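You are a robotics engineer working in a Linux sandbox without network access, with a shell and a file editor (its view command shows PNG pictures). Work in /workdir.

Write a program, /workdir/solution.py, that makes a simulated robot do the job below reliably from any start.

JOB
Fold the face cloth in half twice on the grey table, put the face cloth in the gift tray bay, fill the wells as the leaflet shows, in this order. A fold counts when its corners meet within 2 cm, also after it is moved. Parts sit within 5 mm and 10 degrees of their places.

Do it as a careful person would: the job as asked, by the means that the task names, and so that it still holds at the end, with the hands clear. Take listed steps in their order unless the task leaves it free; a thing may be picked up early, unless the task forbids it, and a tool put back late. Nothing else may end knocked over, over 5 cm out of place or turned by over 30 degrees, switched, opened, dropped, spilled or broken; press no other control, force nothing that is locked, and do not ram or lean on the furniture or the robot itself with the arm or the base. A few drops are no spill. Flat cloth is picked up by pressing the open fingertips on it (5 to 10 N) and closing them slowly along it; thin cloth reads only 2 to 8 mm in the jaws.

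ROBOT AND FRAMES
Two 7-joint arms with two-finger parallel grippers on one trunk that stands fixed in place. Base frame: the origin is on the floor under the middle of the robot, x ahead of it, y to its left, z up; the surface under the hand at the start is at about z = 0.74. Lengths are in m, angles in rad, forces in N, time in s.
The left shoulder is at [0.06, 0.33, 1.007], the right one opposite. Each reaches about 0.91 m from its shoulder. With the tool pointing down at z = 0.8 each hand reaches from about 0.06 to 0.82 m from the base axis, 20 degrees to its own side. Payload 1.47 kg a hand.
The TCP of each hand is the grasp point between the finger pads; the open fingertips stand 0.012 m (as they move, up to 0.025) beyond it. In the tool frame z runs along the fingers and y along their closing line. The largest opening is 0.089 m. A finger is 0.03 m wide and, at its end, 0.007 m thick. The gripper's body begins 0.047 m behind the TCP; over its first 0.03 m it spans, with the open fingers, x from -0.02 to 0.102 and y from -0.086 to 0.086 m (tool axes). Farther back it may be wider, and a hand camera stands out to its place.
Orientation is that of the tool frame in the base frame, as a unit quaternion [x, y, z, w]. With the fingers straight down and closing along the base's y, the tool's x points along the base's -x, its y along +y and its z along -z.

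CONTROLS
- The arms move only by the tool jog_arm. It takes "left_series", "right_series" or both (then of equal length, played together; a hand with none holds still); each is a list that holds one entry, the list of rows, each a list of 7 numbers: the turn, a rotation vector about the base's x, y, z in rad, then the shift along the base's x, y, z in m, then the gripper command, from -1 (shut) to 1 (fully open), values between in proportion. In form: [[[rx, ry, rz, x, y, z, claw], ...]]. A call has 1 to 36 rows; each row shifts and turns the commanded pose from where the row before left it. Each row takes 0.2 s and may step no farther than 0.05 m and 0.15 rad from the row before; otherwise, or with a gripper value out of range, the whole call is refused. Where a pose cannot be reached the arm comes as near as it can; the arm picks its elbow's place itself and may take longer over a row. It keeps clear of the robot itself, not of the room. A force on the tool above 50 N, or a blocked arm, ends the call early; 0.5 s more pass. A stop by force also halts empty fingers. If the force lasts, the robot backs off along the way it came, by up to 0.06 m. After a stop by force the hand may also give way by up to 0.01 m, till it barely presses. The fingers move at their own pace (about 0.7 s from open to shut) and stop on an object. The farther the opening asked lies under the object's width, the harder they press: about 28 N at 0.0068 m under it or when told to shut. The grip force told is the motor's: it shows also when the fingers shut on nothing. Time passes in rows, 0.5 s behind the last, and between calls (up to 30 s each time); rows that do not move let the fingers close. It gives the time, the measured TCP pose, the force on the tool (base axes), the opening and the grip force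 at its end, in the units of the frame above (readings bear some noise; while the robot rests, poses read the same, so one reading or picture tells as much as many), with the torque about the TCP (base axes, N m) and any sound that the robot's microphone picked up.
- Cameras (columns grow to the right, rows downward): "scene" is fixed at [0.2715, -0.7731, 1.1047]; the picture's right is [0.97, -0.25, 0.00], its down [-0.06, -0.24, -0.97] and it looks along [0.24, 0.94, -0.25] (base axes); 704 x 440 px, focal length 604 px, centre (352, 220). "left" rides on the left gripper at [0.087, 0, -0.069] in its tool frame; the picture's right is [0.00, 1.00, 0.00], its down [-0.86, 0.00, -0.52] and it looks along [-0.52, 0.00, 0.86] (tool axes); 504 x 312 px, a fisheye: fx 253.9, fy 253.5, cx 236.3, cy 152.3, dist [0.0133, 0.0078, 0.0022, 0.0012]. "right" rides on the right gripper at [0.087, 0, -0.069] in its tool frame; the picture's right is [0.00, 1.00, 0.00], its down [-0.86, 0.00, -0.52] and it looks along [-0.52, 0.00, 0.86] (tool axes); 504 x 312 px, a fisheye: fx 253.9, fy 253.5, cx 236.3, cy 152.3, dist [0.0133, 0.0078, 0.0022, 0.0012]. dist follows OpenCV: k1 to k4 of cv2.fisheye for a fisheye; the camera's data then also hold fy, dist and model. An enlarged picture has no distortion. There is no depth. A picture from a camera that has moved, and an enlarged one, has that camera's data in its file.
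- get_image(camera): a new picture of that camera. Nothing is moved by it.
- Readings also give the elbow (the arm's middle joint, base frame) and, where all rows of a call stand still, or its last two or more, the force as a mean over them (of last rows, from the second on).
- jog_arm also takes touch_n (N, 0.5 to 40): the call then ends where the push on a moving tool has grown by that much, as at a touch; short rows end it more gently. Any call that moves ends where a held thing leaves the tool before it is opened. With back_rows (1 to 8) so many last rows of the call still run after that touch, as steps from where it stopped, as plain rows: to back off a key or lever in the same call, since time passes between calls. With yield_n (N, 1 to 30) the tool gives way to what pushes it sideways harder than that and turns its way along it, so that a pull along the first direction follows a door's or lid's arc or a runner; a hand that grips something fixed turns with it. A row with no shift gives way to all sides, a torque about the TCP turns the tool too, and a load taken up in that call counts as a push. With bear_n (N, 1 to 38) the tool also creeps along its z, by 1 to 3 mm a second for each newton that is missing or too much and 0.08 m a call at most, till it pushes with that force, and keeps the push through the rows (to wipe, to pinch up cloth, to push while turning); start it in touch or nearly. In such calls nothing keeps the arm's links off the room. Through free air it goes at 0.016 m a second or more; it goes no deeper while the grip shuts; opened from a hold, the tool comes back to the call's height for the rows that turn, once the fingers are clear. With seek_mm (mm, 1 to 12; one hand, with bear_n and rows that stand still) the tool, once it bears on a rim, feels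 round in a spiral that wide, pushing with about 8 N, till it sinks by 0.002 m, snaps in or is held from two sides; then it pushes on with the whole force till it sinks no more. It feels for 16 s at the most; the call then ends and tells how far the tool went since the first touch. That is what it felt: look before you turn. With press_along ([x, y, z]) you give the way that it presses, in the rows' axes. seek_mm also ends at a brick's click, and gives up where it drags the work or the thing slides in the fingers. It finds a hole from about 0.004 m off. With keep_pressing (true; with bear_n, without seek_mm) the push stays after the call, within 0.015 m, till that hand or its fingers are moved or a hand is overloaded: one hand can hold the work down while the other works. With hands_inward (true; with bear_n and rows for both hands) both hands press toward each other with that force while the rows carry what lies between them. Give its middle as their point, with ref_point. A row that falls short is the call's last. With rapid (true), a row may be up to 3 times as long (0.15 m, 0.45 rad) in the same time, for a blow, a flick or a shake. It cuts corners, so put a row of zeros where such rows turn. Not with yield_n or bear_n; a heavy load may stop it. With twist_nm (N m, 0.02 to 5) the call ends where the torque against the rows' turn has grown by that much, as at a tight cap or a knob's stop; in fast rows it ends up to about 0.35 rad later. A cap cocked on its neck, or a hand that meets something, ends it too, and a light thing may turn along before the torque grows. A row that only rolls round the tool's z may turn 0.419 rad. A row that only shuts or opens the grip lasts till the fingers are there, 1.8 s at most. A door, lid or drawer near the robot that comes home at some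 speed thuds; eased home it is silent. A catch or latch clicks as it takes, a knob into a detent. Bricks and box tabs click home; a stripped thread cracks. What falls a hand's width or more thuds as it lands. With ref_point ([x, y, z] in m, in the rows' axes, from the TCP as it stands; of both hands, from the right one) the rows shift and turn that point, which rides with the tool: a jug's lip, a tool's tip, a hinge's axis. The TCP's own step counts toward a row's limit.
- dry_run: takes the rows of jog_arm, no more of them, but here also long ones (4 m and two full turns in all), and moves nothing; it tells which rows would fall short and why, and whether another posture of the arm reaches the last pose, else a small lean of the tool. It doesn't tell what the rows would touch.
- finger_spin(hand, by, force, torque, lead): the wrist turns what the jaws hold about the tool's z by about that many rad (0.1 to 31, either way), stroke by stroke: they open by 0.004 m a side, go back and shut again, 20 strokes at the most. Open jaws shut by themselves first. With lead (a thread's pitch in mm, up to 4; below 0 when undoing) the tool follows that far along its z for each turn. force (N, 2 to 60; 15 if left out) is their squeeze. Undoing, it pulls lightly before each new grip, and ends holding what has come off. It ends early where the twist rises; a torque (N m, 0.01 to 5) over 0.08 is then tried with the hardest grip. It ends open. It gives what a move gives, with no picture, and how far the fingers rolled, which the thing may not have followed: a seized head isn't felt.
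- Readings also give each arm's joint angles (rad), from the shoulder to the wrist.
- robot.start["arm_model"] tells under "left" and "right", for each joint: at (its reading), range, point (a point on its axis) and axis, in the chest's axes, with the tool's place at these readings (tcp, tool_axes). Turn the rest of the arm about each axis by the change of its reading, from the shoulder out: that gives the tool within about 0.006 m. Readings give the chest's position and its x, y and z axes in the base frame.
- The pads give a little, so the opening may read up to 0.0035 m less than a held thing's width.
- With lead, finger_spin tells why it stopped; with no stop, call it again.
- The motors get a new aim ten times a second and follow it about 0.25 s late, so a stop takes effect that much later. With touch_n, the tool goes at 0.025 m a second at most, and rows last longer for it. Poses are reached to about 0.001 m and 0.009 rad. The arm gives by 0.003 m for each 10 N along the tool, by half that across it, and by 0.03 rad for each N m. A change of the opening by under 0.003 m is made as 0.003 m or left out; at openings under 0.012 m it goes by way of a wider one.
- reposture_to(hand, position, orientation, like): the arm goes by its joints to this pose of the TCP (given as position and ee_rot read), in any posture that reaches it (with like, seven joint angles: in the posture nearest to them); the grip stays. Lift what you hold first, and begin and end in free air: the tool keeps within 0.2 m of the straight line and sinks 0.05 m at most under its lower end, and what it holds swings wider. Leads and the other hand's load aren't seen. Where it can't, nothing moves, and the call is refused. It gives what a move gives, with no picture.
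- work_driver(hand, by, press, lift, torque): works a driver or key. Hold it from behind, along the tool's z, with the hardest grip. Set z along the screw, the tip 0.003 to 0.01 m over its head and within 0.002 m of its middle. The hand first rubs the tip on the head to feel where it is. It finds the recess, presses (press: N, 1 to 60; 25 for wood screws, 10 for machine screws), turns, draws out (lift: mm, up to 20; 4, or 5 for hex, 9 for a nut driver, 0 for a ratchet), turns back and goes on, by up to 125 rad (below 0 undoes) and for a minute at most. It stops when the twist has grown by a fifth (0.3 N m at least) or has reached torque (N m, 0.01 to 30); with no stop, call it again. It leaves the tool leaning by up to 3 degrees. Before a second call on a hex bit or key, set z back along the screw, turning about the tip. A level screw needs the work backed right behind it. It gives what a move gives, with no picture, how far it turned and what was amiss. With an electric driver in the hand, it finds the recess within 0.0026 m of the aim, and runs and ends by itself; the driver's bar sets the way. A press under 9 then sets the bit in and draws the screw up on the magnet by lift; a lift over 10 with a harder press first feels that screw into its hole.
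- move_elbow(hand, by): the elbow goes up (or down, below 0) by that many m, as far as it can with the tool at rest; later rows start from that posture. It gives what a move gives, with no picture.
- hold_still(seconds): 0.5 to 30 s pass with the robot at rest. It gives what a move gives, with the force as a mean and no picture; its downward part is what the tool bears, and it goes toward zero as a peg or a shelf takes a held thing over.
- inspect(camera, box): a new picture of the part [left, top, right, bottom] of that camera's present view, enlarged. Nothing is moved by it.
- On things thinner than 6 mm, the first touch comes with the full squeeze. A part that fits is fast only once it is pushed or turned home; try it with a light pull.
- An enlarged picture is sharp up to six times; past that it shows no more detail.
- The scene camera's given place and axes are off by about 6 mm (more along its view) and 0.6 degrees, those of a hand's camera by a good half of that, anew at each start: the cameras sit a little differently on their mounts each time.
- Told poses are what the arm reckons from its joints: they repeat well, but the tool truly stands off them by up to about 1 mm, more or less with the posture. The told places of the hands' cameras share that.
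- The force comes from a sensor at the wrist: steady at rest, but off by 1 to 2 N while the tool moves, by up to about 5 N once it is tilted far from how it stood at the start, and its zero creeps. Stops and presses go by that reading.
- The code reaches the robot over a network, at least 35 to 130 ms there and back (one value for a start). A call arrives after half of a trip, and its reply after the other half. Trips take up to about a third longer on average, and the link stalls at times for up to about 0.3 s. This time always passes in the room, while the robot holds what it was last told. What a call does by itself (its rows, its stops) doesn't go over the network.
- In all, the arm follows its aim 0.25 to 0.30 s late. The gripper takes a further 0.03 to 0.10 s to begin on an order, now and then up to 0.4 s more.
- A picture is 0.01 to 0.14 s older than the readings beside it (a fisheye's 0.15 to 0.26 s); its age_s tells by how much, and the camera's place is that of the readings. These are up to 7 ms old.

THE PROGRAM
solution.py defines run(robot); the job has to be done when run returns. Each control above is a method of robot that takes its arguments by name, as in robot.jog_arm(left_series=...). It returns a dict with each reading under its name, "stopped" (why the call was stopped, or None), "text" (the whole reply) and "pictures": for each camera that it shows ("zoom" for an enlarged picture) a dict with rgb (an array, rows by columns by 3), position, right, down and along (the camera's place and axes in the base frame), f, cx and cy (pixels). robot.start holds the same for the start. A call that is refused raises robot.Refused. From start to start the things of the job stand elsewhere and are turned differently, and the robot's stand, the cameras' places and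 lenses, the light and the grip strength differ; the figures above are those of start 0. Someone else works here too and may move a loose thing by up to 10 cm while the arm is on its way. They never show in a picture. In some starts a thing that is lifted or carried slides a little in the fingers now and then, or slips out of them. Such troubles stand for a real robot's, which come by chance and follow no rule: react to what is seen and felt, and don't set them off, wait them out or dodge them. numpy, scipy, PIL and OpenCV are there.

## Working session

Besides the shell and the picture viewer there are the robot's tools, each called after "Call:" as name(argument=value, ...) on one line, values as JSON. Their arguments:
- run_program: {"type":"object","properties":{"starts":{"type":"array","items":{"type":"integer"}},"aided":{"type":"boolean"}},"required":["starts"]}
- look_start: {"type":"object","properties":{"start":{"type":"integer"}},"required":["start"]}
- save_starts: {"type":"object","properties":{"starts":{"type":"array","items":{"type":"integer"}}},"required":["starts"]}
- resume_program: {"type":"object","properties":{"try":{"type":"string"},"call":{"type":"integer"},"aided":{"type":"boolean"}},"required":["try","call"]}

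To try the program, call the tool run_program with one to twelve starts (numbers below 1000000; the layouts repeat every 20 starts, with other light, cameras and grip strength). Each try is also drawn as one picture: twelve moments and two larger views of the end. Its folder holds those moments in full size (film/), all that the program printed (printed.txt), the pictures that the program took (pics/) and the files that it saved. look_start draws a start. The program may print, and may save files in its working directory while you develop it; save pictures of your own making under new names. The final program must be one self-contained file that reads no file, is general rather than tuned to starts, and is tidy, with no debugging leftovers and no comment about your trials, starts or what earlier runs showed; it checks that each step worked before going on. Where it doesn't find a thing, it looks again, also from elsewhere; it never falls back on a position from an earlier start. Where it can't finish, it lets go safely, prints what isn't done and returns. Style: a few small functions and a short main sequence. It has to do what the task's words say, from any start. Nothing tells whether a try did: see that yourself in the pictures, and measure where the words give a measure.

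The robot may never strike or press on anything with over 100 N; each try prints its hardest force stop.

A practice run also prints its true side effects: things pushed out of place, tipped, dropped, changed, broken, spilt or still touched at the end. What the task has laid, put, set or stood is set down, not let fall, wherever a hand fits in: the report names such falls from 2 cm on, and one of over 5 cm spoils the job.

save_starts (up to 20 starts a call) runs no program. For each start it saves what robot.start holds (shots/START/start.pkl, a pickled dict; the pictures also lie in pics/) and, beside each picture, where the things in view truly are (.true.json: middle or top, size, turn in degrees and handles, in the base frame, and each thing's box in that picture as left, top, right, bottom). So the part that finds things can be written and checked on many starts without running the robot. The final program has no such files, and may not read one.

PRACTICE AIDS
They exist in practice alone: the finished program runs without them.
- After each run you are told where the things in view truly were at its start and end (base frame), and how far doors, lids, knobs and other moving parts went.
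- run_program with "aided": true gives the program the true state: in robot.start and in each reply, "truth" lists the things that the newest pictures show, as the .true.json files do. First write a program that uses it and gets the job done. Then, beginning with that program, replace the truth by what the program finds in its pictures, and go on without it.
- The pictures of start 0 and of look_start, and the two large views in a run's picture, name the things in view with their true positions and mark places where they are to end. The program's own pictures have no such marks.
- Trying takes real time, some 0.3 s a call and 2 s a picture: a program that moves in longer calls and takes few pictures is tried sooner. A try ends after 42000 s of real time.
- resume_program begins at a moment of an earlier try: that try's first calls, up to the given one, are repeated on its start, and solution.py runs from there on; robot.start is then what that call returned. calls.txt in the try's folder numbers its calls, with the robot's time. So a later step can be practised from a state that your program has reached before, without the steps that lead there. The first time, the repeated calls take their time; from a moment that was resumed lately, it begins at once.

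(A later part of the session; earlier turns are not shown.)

View /workdir/runs/036_start226/film/10_2356s.png

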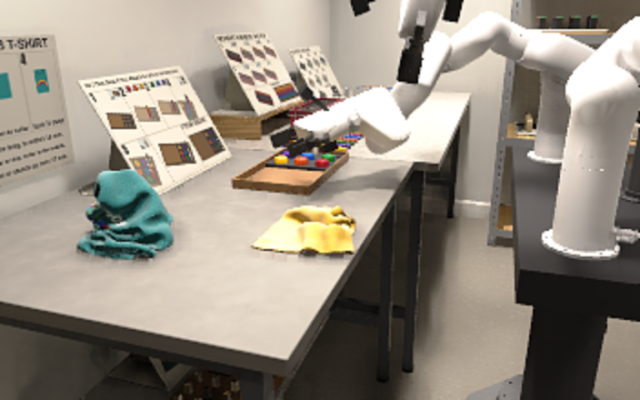

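```bash
cd /workdir; ls; wc -l src/*.py; cat src/a_head.py src/b_arms.py
```

```text
__pycache__
build.sh
calib013.pkl
dev.py
ed1.py
ed2.py
ed3.py
ed4.py
ed5.py
ed6.py
ed7.py
final_031.py
final_035.py
judge.py
keep_solution.py
lg.sh
lib.py
m2.py
m3.py
mont.py
old_carry.txt
pat_dev.py
pics
plain.py
pp.py
prog.py
runs
see.py
shots
sight.pkl
snaps.py
solution.py
src
src_021
src_022
src_023
src_024
src_026
src_028
src_030
src_031
src_032
src_036
start0
sub.py
t1.py
t10.py
t11.py
t12.py
t13.py
t14.py
t15.py
t16.py
t17.py
t18.py
t19.py
t2.py
t20.py
t21.py
t22.py
t23.py
t24.py
t25.py
t26.py
t27.py
t28.py
t29.py
t3.py
t30.py
t31.py
t32.py
t33.py
t4.py
t40.py
t41.py
t42.py
t43.py
t44.py
t45.py
t46.npy
t46.py
t47.py
t48.py
t5.py
t50.py
t51.py
t52.py
t53.pkl
t53.py
t54.py
t55.py
t56.py
t6.py
t7.py
t8.py
t8h.py
t9.py
tc.py
tops.py
tsee.py
v
views.py
viz.py
  151 src/a_head.py
  113 src/b_arms.py
  125 src/c_see.py
  187 src/d_scene.py
  245 src/e_parts.py
  288 src/e_stray.py
  431 src/f_cloth.py
   55 src/z_main.py
 1595 total
"""Folds the face cloth twice, lays it in the gift tray's bay and fills the wells.

Lengths are in m and angles in degrees, in the base frame. Everything is found with the hand cameras.
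"""
from collections import namedtuple
from contextlib import suppress
from itertools import permutations

import cv2
import numpy as np
from scipy.ndimage import gaussian_filter1d, maximum_filter1d
from scipy.optimize import least_squares
from scipy.spatial import KDTree
from scipy.spatial.transform import Rotation

MM = 0.001
TABLE = 0.74
UP = np.array([0.0, 0.0, 1.0])
OPEN = 0.0888
SHOULDER = {"left": np.array([0.06, 0.33, 1.007]), "right": np.array([0.06, -0.33, 1.007])}

Shape = namedtuple("Shape", "width height top")  # top: the radius of the circle that its top shows
SOAP, VIAL, BALM = Shape(0.038, 0.025, 0.0178), Shape(0.025, 0.068, 0.0085), Shape(0.018, 0.064, 0.009)
SOAP_HUES = {"red": -5, "orange": 16, "yellow": 50, "green": 130, "blue": 221, "purple": 257}

# The tray's frame lies amid the six large wells, with y toward the bay. The wells are in the leaflet's order.
Well = namedtuple("Well", "kind shape at")
WELLS = [
    Well("red", SOAP, (-0.060, 0.0275)), Well("orange", SOAP, (0.0, 0.0275)), Well("yellow", SOAP, (0.060, 0.0275)),
    Well("green", SOAP, (-0.060, -0.0275)), Well("blue", SOAP, (0.0, -0.0275)), Well("purple", SOAP, (0.060, -0.0275)),
    Well("vial", VIAL, (0.074, -0.0767)), Well("vial", VIAL, (0.034, -0.0767)),
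    Well("balm", BALM, (-0.004, -0.0767)), Well("balm", BALM, (-0.040, -0.0767)), Well("balm", BALM, (-0.076, -0.0767)),
]
SHAPES = {well.kind: well.shape for well in WELLS}
TRAY_MIDDLE, TRAY_HALF = (0.0, 0.0715), (0.1, 0.175)
BAY_MIDDLE = (0.0, 0.149)
FLOOR, FOAM, WALL = TABLE + 0.004, TABLE + 0.016, TABLE + 0.024


class Trouble(Exception):
    """A step cannot be done."""


# ---------------------------------------------------------------- geometry

def unit(v):
    return v / np.linalg.norm(v, axis=-1, keepdims=True)


def dist(a, b):
    return np.linalg.norm(np.subtract(a, b), axis=-1)


def heading(v):
    return np.degrees(np.arctan2(v[1], v[0]))


def toward(angle):
    return np.stack([np.cos(np.radians(angle)), np.sin(np.radians(angle))], -1)


def wrap(angle):
    return (angle + 180) % 360 - 180


def cross(a, b):
    return a[..., 0] * b[..., 1] - a[..., 1] * b[..., 0]


def at_height(xy, z):
    xy = np.asarray(xy, float)
    return np.concatenate([xy, np.full(xy.shape[:-1] + (1,), z)], -1)


def on_tray(tray, local):
    """Base-frame place of points given in the frame of a tray (x, y, angle)."""
    local = np.asarray(local, float)
    return tray[:2] + local[..., :1] * toward(tray[2]) + local[..., 1:] * toward(tray[2] + 90)


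def off_tray(tray, xy):
    """How far points lie outside the tray; below 0 inside it."""
    d = xy - on_tray(tray, TRAY_MIDDLE)
    return np.maximum(abs(d @ toward(tray[2])) - TRAY_HALF[0], abs(d @ toward(tray[2] + 90)) - TRAY_HALF[1])


def rims(radius, length, axis=UP):
    """Points on the two ends of a cylinder, from its middle."""
    ring = Rotation.align_vectors(axis, UP)[0].apply(at_height(radius * toward(np.arange(0, 360, 30.0)), 0))
    return np.r_[ring - length / 2 * axis, ring + length / 2 * axis]


def tool(facing, lean=0.0, roll=0.0):
    """Fingers down, the camera toward `facing`; the fingers swung that way by `lean`, and to its right by `roll`."""
    return Rotation.from_euler("ZYX", [facing, -lean, -roll], degrees=True).as_matrix() @ np.diag([1.0, -1.0, -1.0])


def facing_and_lean(turn):
    return np.array([wrap(heading(-turn[:2, 1]) - 90), np.degrees(np.arctan2(turn[2, 0], -turn[2, 2]))])


def tip_length(opening):
    """How far the fingertips stand beyond the TCP: they swing on links as the jaws move."""
    return np.sqrt(0.055 ** 2 - (opening / 2 - 0.0089) ** 2) - 0.030


def tips_at(xy, z, turn, opening=0.01):
    """The TCP that puts the middle of the fingertips over xy and their lowest edge at height z."""
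    return at_height(xy, z + 0.015 * abs(turn[2, 0])) - turn[:, 2] * tip_length(opening)


def in_reach(hand, tcp, turn, spare=0.0):
    wrist = tcp - 0.247 * turn[:, 2] - SHOULDER[hand]
    along = wrist @ turn[:, 2]
    return np.hypot(along, np.linalg.norm(wrist - along * turn[:, 2]) - 0.076) < 0.617 - spare


def least_lean(hand, xy, z, facing):
    """The least lean with which the fingertips reach a place, or 90."""
    for lean in range(75):
        turn = tool(facing, lean)
        if in_reach(hand, tips_at(xy, z, turn), turn):
            return lean
    return 90


def fingers_at(xy, height, turn, opening=None):
    """The Via that puts the lowest edge of the fingertips over xy, at a height above the table."""
    low_edge = 0.012 * unit(turn[:2, 0]) * (turn[2, 0] > 0.15)
    return Via(tips_at(xy + low_edge, TABLE + height, turn, opening or 0.01), turn, opening)


def reaching(hand, xy, height, facing, lean=0):
    """A turn of the hand, leaning at least by `lean`, in which it reaches a place."""
    return tool(facing, max(lean, least_lean(hand, xy + 0.012 * toward(facing), TABLE + height, facing)))


def outward(hand, xy):
    return heading(xy[:2] - SHOULDER[hand][:2])


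def within_reach(hand, via, point, spare=0.0):
    """A Via swung about a point toward the shoulder, no farther than is needed to reach it."""
    for angle in np.radians(np.arange(0, 50, 2)):
        swing = Rotation.from_rotvec(angle * at_height(toward(outward(hand, point) - 90), 0)).as_matrix()
        swung = Via(point + swing @ (via.tcp - point), swing @ via.turn, via.opening)
        if in_reach(hand, swung.tcp, swung.turn, spare):
            break
    return swung


# ---------------------------------------------------------------- arms and cameras

# A point of a hand's way; what is None stays as it is.
Via = namedtuple("Via", "tcp turn opening", defaults=(None, None, None))
REST = {"left": Via((0.36, 0.46, 1.05), tool(10, 10)), "right": Via((0.45, -0.43, 1.1), tool(-10, 10))}
MIDDLE_FACING = {"left": -60, "right": 50}


class Arms:
    def __init__(self, robot):
        self.robot, self.now = robot, robot.start
        self.asked = {hand: min(self.width(hand), OPEN) for hand in SHOULDER}
        self.mount = {hand: np.zeros(6) for hand in SHOULDER}
        self.lens = {}
        for hand in SHOULDER:
            picture, (tcp, turn) = robot.start["pictures"][hand], self.pose(hand)
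            self.lens[hand] = dict(picture, position=(np.array(picture["position"]) - tcp) @ turn,
                                   axes=turn.T @ camera_axes(picture), cast=colour_cast(picture["rgb"]))

    def pose(self, hand):
        return np.array(self.now[hand + "_position"]), Rotation.from_quat(self.now[hand + "_ee_rot"]).as_matrix()

    def width(self, hand):
        return self.now[hand + "_width"]

    def move(self, ways, step=0.045, swing=0.14, **options):
        """Takes each hand along its list of Vias, together. Tells whether the call was stopped."""
        state = {hand: Via(*self.pose(hand), self.asked[hand]) for hand in ways}
        rows = {hand: [] for hand in ways}
        for vias in zip(*ways.values()):
            legs = {}
            for hand, via in zip(ways, vias):
                old = state[hand]
                new = state[hand] = Via(*(o if n is None else n for o, n in zip(old, via)))
                legs[hand] = np.r_[Rotation.from_matrix(new.turn @ old.turn.T).as_rotvec(), np.subtract(new.tcp, old.tcp)]
            count = 1 + int(max(max(dist(leg[:3], 0) / swing, dist(leg[3:], 0) / step) for leg in legs.values()))
            for hand, leg in legs.items():
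                rows[hand] += [[*leg / count, state[hand].opening / OPEN * 2 - 1]] * count
        for first in range(0, len(rows[hand]), 36):
            series = {hand + "_series": [np.array(rows[hand][first:first + 36]).tolist()] for hand in ways}
            self.now = self.robot.jog_arm(**series, **options)
            if self.now["stopped"]:
                break
        self.asked.update({hand: state[hand].opening for hand in ways})
        return bool(self.now["stopped"])

    def glide(self, ways):
        """A brisk move through free air. The wrist turns the way that keeps it off its stop."""
        legs = {hand: [self.halfway(hand, via), via, Via()] for hand, via in ways.items()}
        if self.move(legs, step=0.08, swing=0.3, rapid=True):
            raise Trouble("a hand was stopped on its way: " + self.now["stopped"])

    def halfway(self, hand, via):
        tcp, turn = self.pose(hand)
        goal = Via(*(o if n is None else n for o, n in zip((tcp, turn, None), via)))
        facings, leans = np.transpose([facing_and_lean(turn), facing_and_lean(goal.turn)])
        facings = wrap(facings - MIDDLE_FACING[hand]) + MIDDLE_FACING[hand]
        return Via((tcp + goal.tcp) / 2, tool(facings.mean(), leans.mean()), via.opening)

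    def arrived(self, hand, via):
        tcp, turn = self.pose(hand)
        return dist(tcp, via.tcp) < 0.015 and (via.turn is None or dist(turn, via.turn).max() < 0.1)

    def wound_up(self, hand):
        """Whether the shoulder is about to run into its stop as the arm reaches out."""
        swivel, lift = self.now[hand + "_joint angles"][:2]
        return lift < 0 and abs(swivel) > 2.6

    def approach(self, ways):
        """Brings hands to their Vias; an arm that gets stuck goes on in another posture. Tells whether they got there."""
        self.glide(ways)
        for hand, via in ways.items():
            if self.wound_up(hand) or not self.arrived(hand, via):
                self.reposture(hand, via)
                self.glide({hand: via})
        return all(self.arrived(hand, via) for hand, via in ways.items())

    def travel(self, **ways):
        if not self.approach(ways):
            raise Trouble("a hand cannot reach its place")

    def reposture(self, hand, via):
        """Backs off and goes above a Via, or else to rest, in the posture from which the arm stretches out freely."""
        (tcp, turn), side = self.pose(hand), np.sign(SHOULDER[hand][1])
        self.glide({hand: Via(tcp + 0.08 * unit(SHOULDER[hand] + UP - tcp))})
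        high = Via(at_height(via.tcp[:2], max(via.tcp[2], TABLE + 0.17)), turn if via.turn is None else via.turn)
        for goal in (within_reach(hand, high, high.tcp, 0.02), REST[hand]):
            with suppress(self.robot.Refused):
                self.now = self.robot.reposture_to(hand=hand, position=list(goal.tcp), like=[-side, 0.5, side, 2, 0, 1, 0],
                                                   orientation=Rotation.from_matrix(goal.turn).as_quat().tolist())
                return

    def picture(self, hand, point, radius):
        """An undistorted picture of what lies within about `radius` of a point, taken once the arm is at rest."""
        self.now = self.robot.hold_still(seconds=0.5)
        (tcp, turn), lens = self.pose(hand), self.lens[hand]
        ray = ((point - tcp) @ turn - lens["position"]) @ lens["axes"]
        middle = np.array([lens["cx"], lens["cy"]]) + lens["f"] * np.arccos(unit(ray)[2]) * unit(ray[:2])
        half = lens["f"] * np.arctan(radius / dist(ray, 0))
        size = np.array(lens["rgb"].shape[1::-1])
        box = np.r_[np.clip(middle - half, 0, size - 40), np.clip(middle + half, 40, size)]
        picture = self.robot.inspect(camera=hand, box=[int(v) for v in box])["pictures"]["zoom"]
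        picture = dict(picture, hand=hand, axes=camera_axes(picture), body=turn @ lens["axes"],
                       rgb=without_cast(picture["rgb"], lens["cast"]))
        return without_fingers(remounted(picture, self.mount[hand]), tcp, turn, self.width(hand))

    def look(self, hand, point, facing, distance, radius, lean=22, slant=0, aside=0):
        """A picture of a point. The line of sight is `slant` off straight down toward `facing`, and `aside` to its right."""
        turn, camera = tool(facing, lean), point - distance * tool(facing, slant, aside)[:, 2]
        self.approach({hand: within_reach(hand, Via(camera - turn @ self.lens[hand]["position"], turn), point, 0.012)})
        return self.picture(hand, point, radius)
```

```bash
cd /workdir; cat src/f_cloth.py
```

```text
# ---------------------------------------------------------------- seeing the cloth

SIDE = 0.275
Corner = namedtuple("Corner", "at inward index doubt")
Cloth = namedtuple("Cloth", "outline middle along length width folds ragged")


def cloth_outline(picture, near, within, z=TABLE + 0.004):
    """The outline of the largest yellow patch: anticlockwise, a point for each mm. None if there is no large one."""
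    xy = grid(near, within)
    red, green, blue = np.moveaxis(np.nan_to_num(colours(picture, xy, z)), 2, 0)
    yellow = (red - blue > 0.28 * (red + 10)) & (green - blue > 0.62 * (red - blue)) & (green - blue < 1.5 * (red - blue))
    mask = cv2.morphologyEx(yellow.astype(np.uint8), cv2.MORPH_CLOSE, np.ones((3, 3)))
    contour = max(cv2.findContours(mask, cv2.RETR_EXTERNAL, cv2.CHAIN_APPROX_NONE)[0], key=cv2.contourArea, default=None)
    if contour is None or cv2.contourArea(contour) < 3000:
        return None
    line = gaussian_filter1d(xy[contour[:, 0, 1], contour[:, 0, 0]], 1.5, axis=0, mode="wrap")
    line = line[::int(np.sign(cross(line, np.roll(line, -1, 0)).sum()))]
    length = np.cumsum(dist(line, np.roll(line, 1, 0)))
    return np.transpose([np.interp(np.arange(0, length[-1], MM), length, c, period=length[-1]) for c in line.T])


def straight(points):
    """Middle, direction and roughness of a run of points."""
    middle = points.mean(0)
    _, spread, axes = np.linalg.svd(points - middle, full_matrices=False)
    return middle, axes[0] * np.sign(axes[0] @ (points[-1] - points[0])), spread[1] / np.sqrt(len(points))


def find_corners(outline):
    """The corners of an outline. The cloth's own are sharp and square with straight sides: they leave little doubt."""
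    def opening(u, v):
        return np.degrees(np.arctan2(cross(u, v), (u * v).sum(-1))) % 360

    angles = opening(np.roll(outline, -18, 0) - outline, np.roll(outline, 18, 0) - outline)
    corners = []
    for index in np.flatnonzero((angles < 135) & (-angles == maximum_filter1d(-angles, 31, mode="wrap"))):
        (p, u, rough_u), (q, v, rough_v) = (straight(outline[(index + way * np.arange(6, 45)) % len(outline)]) for way in (1, -1))
        if 25 < opening(u, v) < 150:
            tip = p + u * cross(q - p, v) / cross(u, v)
            blunt = dist(outline, tip).min()
            doubt = abs(opening(u, v) - 90) / 15 + blunt / 0.004 + max(rough_u, rough_v) / MM
            corners.append(Corner(tip if blunt < 0.006 else outline[index], heading(u + v), index, doubt))
    return corners


def corner_near(outline, xy, within):
    corners = [c for c in find_corners(outline) if dist(c.at, xy) < within] if outline is not None else []
    return min(corners, key=lambda c: c.doubt, default=None)


def askew(right, left):
    """By how much each of two corners is turned from lying square to the line between them."""
    angle = heading(left.at - right.at)
    return {"right": wrap(right.inward - angle - 45), "left": wrap(left.inward - angle - 135)}


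def corner_pair(outline):
    """Two of the cloth's own corners with their whole edge lying open, the cloth to the left of it; or None."""
    corners = [c for c in find_corners(outline) if c.doubt < 2.6]
    pairs = []
    for a, b in permutations(corners, 2):
        length, angle = (b.index - a.index) % len(outline) * MM, heading(b.at - a.at)
        if 0.7 * SIDE < length < 1.15 * SIDE and dist(a.at, b.at) > 0.6 * SIDE and max(map(abs, askew(a, b).values())) < 55:
            pairs.append((a.doubt + b.doubt + abs(wrap(angle - 80)) / 45 + abs(length - SIDE) / 0.04, a, b))
    return min(pairs, key=lambda pair: pair[0])[1:] if pairs else None


def inner_edge(picture, outline):
    """How far inside its outline the cloth shows the dark edge of a layer."""
    xy = grid(outline.mean(0), 0.18)
    light = np.nan_to_num(colours(picture, xy, TABLE + 0.015))[..., :2].mean(2)
    dark = light < 0.94 * cv2.morphologyEx(light, cv2.MORPH_CLOSE, np.ones((9, 9))) - 1
    inside = cv2.fillPoly(np.zeros(dark.shape, np.uint8), [np.rint((outline - xy[0, 0]) / MM).astype(np.int32)[:, ::-1]], 1)
    return np.sort(cv2.distanceTransform(inside, cv2.DIST_L2, 3) * dark, axis=None)[-25] * MM


def as_cloth(picture, outline, along):
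    """The rectangle that the cloth fits, its length about `along` if it is square, and how often it is folded."""
    steps = np.roll(outline, -10, 0) - outline
    angle = np.degrees(np.angle(np.sum((steps[:, 0] + 1j * steps[:, 1]) ** 4))) / 4
    angle += 90 * np.round(wrap(along - angle) / 90)
    axes = toward(np.array([angle, angle + 90]))
    low, high = np.percentile(outline @ axes.T, [6, 94], axis=0)
    length, width = high - low
    if width > 1.5 * length:
        return as_cloth(picture, outline, (angle + 90) % 180)
    filled = cross(outline, np.roll(outline, -1, 0)).sum() / 2 / np.prod(np.ptp(outline @ axes.T, axis=0))
    fits = [filled > 0.85 and abs(length - SIDE / folds) < 0.022 and abs(width - SIDE / 2) < 0.018 for folds in (1, 2)]
    return Cloth(outline, (low + high) / 2 @ axes, angle, length, width, int(np.dot(fits, (1, 2))), inner_edge(picture, outline) > 0.028)


def look_at_cloth(scene, near, along):
    """The cloth as seen from straight above. It is looked for round `near`, then further afield."""
    scene.arms.asked["left"] = OPEN
    for spot in (near, (0.5, 0.4), (0.55, 0.1), (0.65, 0.3), (0.5, -0.1)):
        for _ in range(3):
            picture = scene.arms.look("left", at_height(spot, TABLE), outward("left", spot) / 2, 0.42, 0.28, 25, 5)
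            outline = cloth_outline(picture, spot, 0.27, TABLE + 0.01)
            if outline is None:
                break
            if abs(outline - spot).max() < 0.23:
                scene.note_cloth(outline)
                return as_cloth(picture, outline, along)
            spot = (outline.min(0) + outline.max(0)) / 2
    raise Trouble("the face cloth was not found")


# ---------------------------------------------------------------- folding the cloth

CORNER_INSET, CORNER_GAP, HELD_SIDE = 0.02, 0.04, 0.238
CORNER_LEAN = {"left": 0, "right": 30}
# Where a held corner is let go, from the one below it: how far back, how much more per degree that it lay askew, how far inward.
CORNER_GOAL = {"left": (0.024, 0.00025, 0.010), "right": (0.0275, -0.0006, 0.023)}
END_GRIP, END_GOAL, END_GAP = -0.1135, (0.078, 0.0035), 0.044  # from the strip's middle
BRINK = 0.036  # how far from the table's edge the folded cloth's middle lies when its open side juts out


def pinch(arms, hand, xy, turn, gap, force=7, top=0.012):
    """Presses the open fingertips on the cloth and closes them along it. Tells whether cloth is in the jaws."""
    arms.move({hand: [fingers_at(xy, top + 0.03, turn, gap), fingers_at(xy, top, turn, gap), Via()]})
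    arms.move({hand: [fingers_at(xy, -0.01, turn, gap)]}, touch_n=5)
    arms.move({hand: [Via(), Via(opening=0.0), Via()]}, bear_n=force, press_along=[0, 0, -1])
    return has_cloth(arms, hand)


def has_cloth(arms, hand):
    return arms.width(hand) > 0.0012


def release(arms, hands, gap):
    arms.move({hand: [Via(opening=gap), Via(), Via(arms.pose(hand)[0] + 0.09 * UP)] for hand in hands})


def release_toward(arms, angle, sweep=0.0):
    """Opens the left pinch toward an angle, where the cloth ends. The rear finger stays: it would drag the cloth back."""
    stages = ((0, 0, 0.014), (0.007, 0, None), (0.014, 0, 0.029), (0.021, 0, 0.044), (0.021, 0, 0.056), (0.021, 0.005, None),
              (0.021 + sweep, 0.012, None), (0.021 + sweep, 0.08, None))
    tcp, _ = arms.pose("left")
    arms.move({"left": [Via(tcp + at_height(shift * toward(angle), rise), None, gap) for shift, rise, gap in stages]}, step=0.025)


def drag(scene, outline, about, shift, twist):
    """Slides the cloth by its leading part, so that the point `about` moves by `shift` and the rest trails flat."""
    arms, contour = scene.arms, outline.astype(np.float32)
    spots = grid(outline.mean(0), 0.15)[::5, ::5].reshape(-1, 2)
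    depth = np.array([cv2.pointPolygonTest(contour, tuple(spot), True) for spot in spots])
    start = spots[((spots - about) @ unit(shift) - 3 * np.maximum(0.035 - depth, 0)).argmax()]
    end = about + shift + dist(start, about) * toward(heading(start - about) + twist)
    end[0] = max(end[0], scene.edge + 0.04)
    facing = heading(end - start) % 180 - 90
    turn = reaching("left", start, 0, facing)
    arms.travel(left=fingers_at(start, 0.12, turn, 0.05))
    if pinch(arms, "left", start, turn, 0.05, top=0.04):
        arms.move({"left": [fingers_at(start + 0.1 * (end - start), 0.03, turn),
                            fingers_at(end, 0.025, reaching("left", end, 0, facing + twist))]}, step=0.035)
    release(arms, ["left"], 0.05)
    return outline.mean(0) + end - start


def shake_out(scene, outline, start):
    """Hangs the cloth from its likeliest corner and trails it over the table, which brings other corners to light."""
    arms, middle = scene.arms, outline.mean(0)
    tip = outline[dist(outline, middle).argmax()]
    corners = [c for c in find_corners(outline) if c.at[0] > scene.edge + 0.01 and off_tray(scene.tray, c.at) > 0.03]
    corner = min(corners + [Corner(tip, heading(middle - tip), 0, 9)], key=lambda c: c.doubt)
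    xy = corner.at + CORNER_INSET * toward(corner.inward)
    turn = reaching("left", xy, 0, corner.inward % 180 - 90)
    arms.travel(left=fingers_at(xy, 0.12, turn, CORNER_GAP))
    if pinch(arms, "left", xy, turn, CORNER_GAP, top=0.03):
        stations = (((-0.03, 0), 0.36), ((-0.02, 0.1), 0.27), ((0.01, 0.22), 0.13), ((0.04, 0.33), 0.015))
        way = [fingers_at(xy, 0.05, turn), fingers_at((xy + middle) / 2, 0.25, turn)]
        arms.move({"left": way + [fingers_at(start + shift, height, tool(-15)) for shift, height in stations]}, step=0.04)
    release(arms, ["left"], CORNER_GAP)
    return start + [0, 0.15]


def corner_turn(hand, xy, height, angle=90, lean=0):
    """How a hand stands at its end of an edge that runs at `angle`: it closes along its corner's diagonal."""
    return reaching(hand, xy, height, angle - (135 if hand == "left" else 45), max(lean, CORNER_LEAN[hand]))


def corner_hold(hand, xy, height, angle=90, lean=0, opening=None):
    return fingers_at(xy, height, corner_turn(hand, xy, height, angle, lean), opening)


def can_take(scene, right, left, askew=30):
    angle = heading(left.at - right.at)
    return (abs(wrap(angle - 85)) < askew and off_tray(scene.tray, right.at) > 0.04 and
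            all(corner.at[0] > scene.edge + 0.02 and
                facing_and_lean(corner_turn(hand, corner.at + CORNER_INSET * toward(corner.inward), 0, angle))[1] < 50
                for hand, corner in (("right", right), ("left", left))))


def spreading_pair(scene, outline, start):
    """Two places by which to spread the cloth out: the ends of a long straight stretch of its far side, corners if may be."""
    steps = np.roll(outline, -10, 0) - np.roll(outline, 10, 0)
    places = find_corners(outline) + [Corner(outline[i], heading(steps[i]) + 90, i, 4) for i in range(0, len(outline), 15)]

    def merit(pair):
        a, b = pair
        stretch = np.roll(outline, -a.index, 0)[:(b.index - a.index) % len(outline) + 1]
        bulge = abs(cross(stretch - a.at, unit(b.at - a.at))).max()
        return dist(a.at, b.at) - 4 * bulge - 0.015 * (min(a.doubt, 4) + min(b.doubt, 4)) + 0.3 * (a.at[0] + b.at[0])

    pairs = [(a, b) for a, b in permutations(places, 2) if dist(a.at, b.at) > 0.15 and start[1] - 0.045 < a.at[1] < b.at[1]]
    return next((pair for pair in sorted(pairs, key=merit, reverse=True) if can_take(scene, *pair, 55)), None)


def take_corners(arms, right, left):
    """Pinches up a corner with each hand, after a close look at it. Tells whether both are held."""
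    corners, angle = {"right": right, "left": left}, heading(left.at - right.at)
    arms.travel(**{hand: corner_hold(hand, c.at, 0.14, angle, opening=CORNER_GAP) for hand, c in corners.items()})
    arms.move({hand: [corner_hold(hand, c.at + CORNER_INSET * toward(c.inward), 0.055, angle, opening=CORNER_GAP), Via()]
               for hand, c in corners.items()})
    for hand, corner in corners.items():
        picture = arms.picture(hand, at_height(corner.at, TABLE), 0.08)
        corner = corner_near(cloth_outline(picture, corner.at, 0.1), corner.at, 0.02) or corner
        xy = corner.at + CORNER_INSET * toward(corner.inward)
        if not pinch(arms, hand, xy, corner_turn(hand, xy, 0, angle), CORNER_GAP):
            return False
    return True


def abreast(start, span, *stations, lean=0):
    """The ways of both hands, `span` apart, through stations given as (distance ahead of `start`, height)."""
    return {hand: [corner_hold(hand, start + [x, span * (hand == "left")], height, lean=lean) for x, height in stations]
            for hand in SHOULDER}


def both_hold(arms):
    return all(has_cloth(arms, hand) for hand in SHOULDER)


def hang(arms, start, span):
    """Lifts the cloth with the hands `span` apart, then pulls it taut. Gives their distance."""
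    rise = abreast(start, span, (0, 0.15), (0.03, 0.29))
    if arms.move({hand: [Via(arms.pose(hand)[0] + 0.03 * UP)] + way for hand, way in rise.items()}, step=0.04) or not both_hold(arms):
        return span
    before = arms.pose("left")[0]
    arms.move({"left": [Via(before + [0, 0.33 - span, 0])]}, touch_n=2)
    return span + arms.pose("left")[0][1] - before[1] - 0.005


def run_up(start):
    """How far ahead of `start` the hanging cloth is set down: trailing it from there unrolls its lower edge."""
    return np.clip(0.84 - dist(start, SHOULDER["right"][:2]), 0, 0.11)


def lay_flat(arms, start, span):
    """Trails the hanging cloth over the table toward the robot and lets go: its far side comes to lie open."""
    far = run_up(start)
    arms.move(abreast(start, span, (far + 0.03, 0.32), (far + 0.02, 0.24), (far - 0.06, 0.18), (-0.105, 0.14 - far), (-0.11, 0.02)), step=0.03)
    release(arms, SHOULDER, CORNER_GAP)


def first_fold(arms, start, span, skews):
    """Lays the hanging cloth's lower half on the table and the held corners on its corners. Tells whether those showed."""
    far = run_up(start)
    arms.move(abreast(start, span, (far + 0.03, 0.3), (far + 0.04, 0.25), (-0.04, 0.21), (-0.11, 0.15), (-0.185, 0.085)), step=0.03)
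    arms.move(abreast(start, span, (-0.14, 0.095), (-0.11, 0.09), (-0.11, 0.09), lean=15), step=0.03)
    lower = {}
    for hand in SHOULDER:
        xy = start + [0.015, span + 0.014 if hand == "left" else -0.014]
        corner = corner_near(cloth_outline(arms.picture(hand, at_height(xy, TABLE), 0.1), xy, 0.1), xy, 0.05)
        if corner is None or corner.at[0] < start[0] - 0.018 or not both_hold(arms):
            return False
        lower[hand] = corner.at
    if abs(dist(*lower.values()) - SIDE) > 0.025:
        return False
    angle = heading(lower["left"] - lower["right"])
    ahead, inward = toward(angle - 90), {"right": toward(angle), "left": -toward(angle)}
    goal = {hand: lower[hand] - (back + max(rate * skews[hand], 0)) * ahead + inset * inward[hand]
            for hand, (back, rate, inset) in CORNER_GOAL.items()}
    excess = max(dist(*goal.values()) - span - 0.006, 0)
    arms.move({hand: [corner_hold(hand, goal[hand] + excess / 2 * inward[hand] - back * ahead, height, angle)
                      for back, height in ((0.025, 0.06), (0.005, 0.03), (0, 0.012))] for hand in goal}, step=0.025)
    release(arms, SHOULDER, 0.018)
    return True


def open_and_fold(scene, cloth, start, tries):
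    """One step toward the first fold: drags the cloth within reach, shakes or spreads it out, or folds it. Gives its new place."""
    arms, corners = scene.arms, corner_pair(cloth.outline)
    ready = corners and can_take(scene, *corners)
    twist = corners and wrap(80 - heading(corners[1].at - corners[0].at))
    goal, right_end = start + [-0.01, -0.015], cloth.outline[cloth.outline[:, 1].argmin()]
    if corners and not ready and abs(twist) < 45 and tries % 3 < 2:
        return drag(scene, cloth.outline, corners[0].at, goal - corners[0].at, twist)
    pair = corners if ready else spreading_pair(scene, cloth.outline, start)
    if pair is None and right_end[1] > goal[1] + 0.04 and tries % 3 < 2:
        return drag(scene, cloth.outline, right_end, goal - right_end, 0)
    if pair is None or (not ready and tries % 6 == 5):
        return shake_out(scene, cloth.outline, start)
    if take_corners(arms, *pair):
        span = hang(arms, start, min(0.75 * SIDE, dist(pair[0].at, pair[1].at) - 0.01))
        if not (ready and abs(span - HELD_SIDE) < 0.018 and both_hold(arms) and first_fold(arms, start, span, askew(*pair))):
            lay_flat(arms, start, span)
    else:
        release(arms, SHOULDER, CORNER_GAP)
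    arms.travel(right=REST["right"])
    return start + [-0.02, 0.12]


def second_fold(arms, strip):
    """Pinches both layers in the middle of the strip's right end, and turns that over onto the left end."""
    ahead, turn = toward(strip.along), reaching("left", strip.middle, 0.08, strip.along - 90)
    start = strip.middle + END_GRIP * ahead
    end = strip.middle + END_GOAL[0] * ahead + END_GOAL[1] * toward(strip.along - 90)
    arms.travel(left=fingers_at(start, 0.1, turn, END_GAP))
    for force in (7, 9, 10):
        if pinch(arms, "left", start, turn, END_GAP + (force - 7) * 2 * MM, force) and arms.width("left") > 0.0076:
            arc = [fingers_at(start + (end - start) * (2 * s + 1 - np.cos(np.pi * s)) / 4,
                              0.008 + 0.08 * np.sin(np.pi * s) + 0.02 * s, turn) for s in np.arange(1, 11) / 10]
            arms.move({"left": arc}, step=0.035)
            return release_toward(arms, strip.along, 0.035)
        release_toward(arms, strip.along + 180)


def smooth(arms, square):
    """Brushes over the folded cloth toward its open side, which turns over an end that lies folded back."""
    ahead, turn = toward(square.along), reaching("left", square.middle, 0, square.along - 90)
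    stations = ((-0.035, 0.1), (-0.035, 0.045), (-0.015, 0.029), (0.07, 0.027), (0.08, 0.09))
    way = [fingers_at(square.middle + shift * ahead, height, turn, 0.014) for shift, height in stations]
    arms.travel(left=way[0])
    arms.move({"left": way[1:]}, step=0.025)


def slide(arms, square, goal, facing, twist):
    """Slides the folded cloth under the open fingertips till its middle is at `goal`, and turns it by `twist`."""
    turn, there = reaching("left", square.middle, 0, facing), reaching("left", goal, 0, facing + twist)
    arms.travel(left=fingers_at(square.middle, 0.12, turn, OPEN))
    arms.move({"left": [fingers_at(square.middle, 0.04, turn, OPEN), Via()]})
    arms.move({"left": [fingers_at(square.middle, -0.005, turn, OPEN)]}, touch_n=3)
    height = arms.pose("left")[0][2] - fingers_at(square.middle, 0, turn, OPEN).tcp[2]
    arms.move({"left": [fingers_at(goal, height, there, OPEN), Via()]}, step=0.025, swing=0.12, bear_n=3, press_along=[0, 0, -1])
    arms.move({"left": [Via(arms.pose("left")[0] + 0.07 * UP)]})


def lower_finger_at(xy, height, turn, opening=0.0):
    """The Via that puts the tip of a rolled hand's lower finger over xy, at a height above the table."""
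    gap = max(opening, 0.01)
    return Via(at_height(xy, TABLE + height) + turn @ [0, gap / 2, -tip_length(gap)], turn, opening)


def take_open_side(scene, square):
    """Clamps all layers where the cloth's open side juts out over the table's edge. Tells whether they are held."""
    arms, turn = scene.arms, tool(90, 0, 60)
    xy = np.array([scene.edge - 0.006, (square.middle + toward(square.along) * square.length / 2)[1]])
    arms.travel(left=fingers_at(xy - [0.02, 0], 0.14, tool(90), 0.075))
    way = [lower_finger_at(xy - [back, 0], height, turn, 0.075) for back, height in ((0.05, 0.04), (0.05, -0.03), (0, -0.03), (0, -0.006))]
    if not arms.move({"left": way}, step=0.03) and arms.arrived("left", way[-1]):
        arms.move({"left": [lower_finger_at(xy, -0.003, turn, gap) for gap in (0.06, 0.045, 0.03, 0.015, 0, 0, 0)]})
        if arms.width("left") > 0.009:
            return True
    arms.move({"left": [way[-1], *way[1::-1], fingers_at(xy, 0.14, tool(90), 0.075)]}, step=0.03)
    return False


def lay_in_bay(scene):
    """Lifts the clamped cloth off the table and lays it in the bay, its fold first."""
    arms, here = scene.arms, scene.arms.pose("left")[0][:2]

    def over_bay(along, height, roll):
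        xy = on_tray(scene.tray, np.add(BAY_MIDDLE, (0, along)))
        return within_reach("left", lower_finger_at(xy, height, tool(scene.tray[2], 0, roll)), at_height(xy, TABLE + height))

    way = [lower_finger_at(here + [ahead, 0], height, tool(90, 0, roll))
           for ahead, height, roll in ((0.025, 0.04, 50), (0.055, 0.095, 35), (0.1, 0.15, 20))]
    way += [over_bay(*station) for station in ((0.22, 0.15, 20), (-0.055, 0.145, 25), (-0.055, 0.145, 25))]
    if not arms.move({"left": way}, step=0.03) and has_cloth(arms, "left"):
        stations = ((-0.055, 0.115, 28), (-0.03, 0.095, 37), (0.005, 0.065, 46), (0.031, 0.04, 50), (0.036, 0.028, 50))
        arms.move({"left": [over_bay(*station) for station in stations] + [Via()]}, step=0.025)
    tcp, turn = arms.pose("left")
    free = tcp + 0.013 * turn[:, 1]
    arms.move({"left": [Via(free, None, 0.036), Via(), Via(free - 0.05 * turn[:, 2]), Via(free - 0.06 * turn[:, 2] + 0.06 * UP)]}, step=0.02)


def make_room(scene, start):
    """Accounts for all parts, drawing the cloth aside if one may be under it, and clears them off the folding place."""
    cloth = look_at_cloth(scene, start + [0.06, 0.04], 90)
    if scene.missing():
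        scene.arms.travel(left=REST["left"])
        scene.note_parts(scene.overview() + scene.all_round(scene.tray[:2] + [-0.18, 0.28]))
    if scene.missing():
        scene.arms.travel(right=REST["right"])
        scene.lost = cloth.middle
        cloth = look_at_cloth(scene, drag(scene, cloth.outline, cloth.middle, np.array([-0.14, 0.1]), 20), 90)
    scene.arms.travel(left=REST["left"])
    if scene.missing():
        tidy_up(scene)
    for _ in range(4):
        if not clear_away(scene, lambda xy, shape: start[1] - (0.06 if shape is SOAP else 0.12) - xy[..., 1]):
            tidy_up(scene)
    scene.arms.travel(right=REST["right"]._replace(opening=OPEN))
    return cloth.middle


def cloth_into_bay(scene):
    """Looks at the cloth and takes the step that is due, till it lies folded twice in the middle of the bay."""
    arms = scene.arms
    start = np.array([scene.edge + 0.145, scene.tray[1] + 0.355])
    near, along, smoothed, tries = make_room(scene, start), 90, False, 0
    for _ in range(24):
        cloth = look_at_cloth(scene, near, along)
        near, along, bay = cloth.middle, cloth.along, on_tray(scene.tray, BAY_MIDDLE)
        brink = np.array([scene.edge + BRINK, min(0.58, start[1] + 0.39)])
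        if cloth.folds == 2 and cloth.ragged and not smoothed:
            smooth(arms, cloth)
        elif cloth.folds == 0 or cloth.ragged:
            near, along, tries = open_and_fold(scene, cloth, start, tries), 90, tries + 1
        elif cloth.folds == 1:
            second_fold(arms, cloth)
        elif dist(near, bay) < 0.014:
            arms.travel(left=REST["left"])
            return True
        elif dist(near, bay) < 0.06:
            slide(arms, cloth, bay, (along + 45) % 90 - 45, (scene.tray[2] - along + 45) % 90 - 45)
        elif abs(near[0] - brink[0]) > 0.005 or abs(near[1] - brink[1]) > 0.03 or abs(wrap(along - 180)) > 8:
            slide(arms, cloth, brink, along % 360 - 180, 180 - along % 360)
            near, along = brink, 180
        else:
            scene.note_tray()
            arms.travel(right=REST["right"])
            if take_open_side(scene, cloth):
                lay_in_bay(scene)
                near, along = on_tray(scene.tray, BAY_MIDDLE), scene.tray[2] + 90
        smoothed = cloth.ragged
    raise Trouble("the face cloth would not fold")
```

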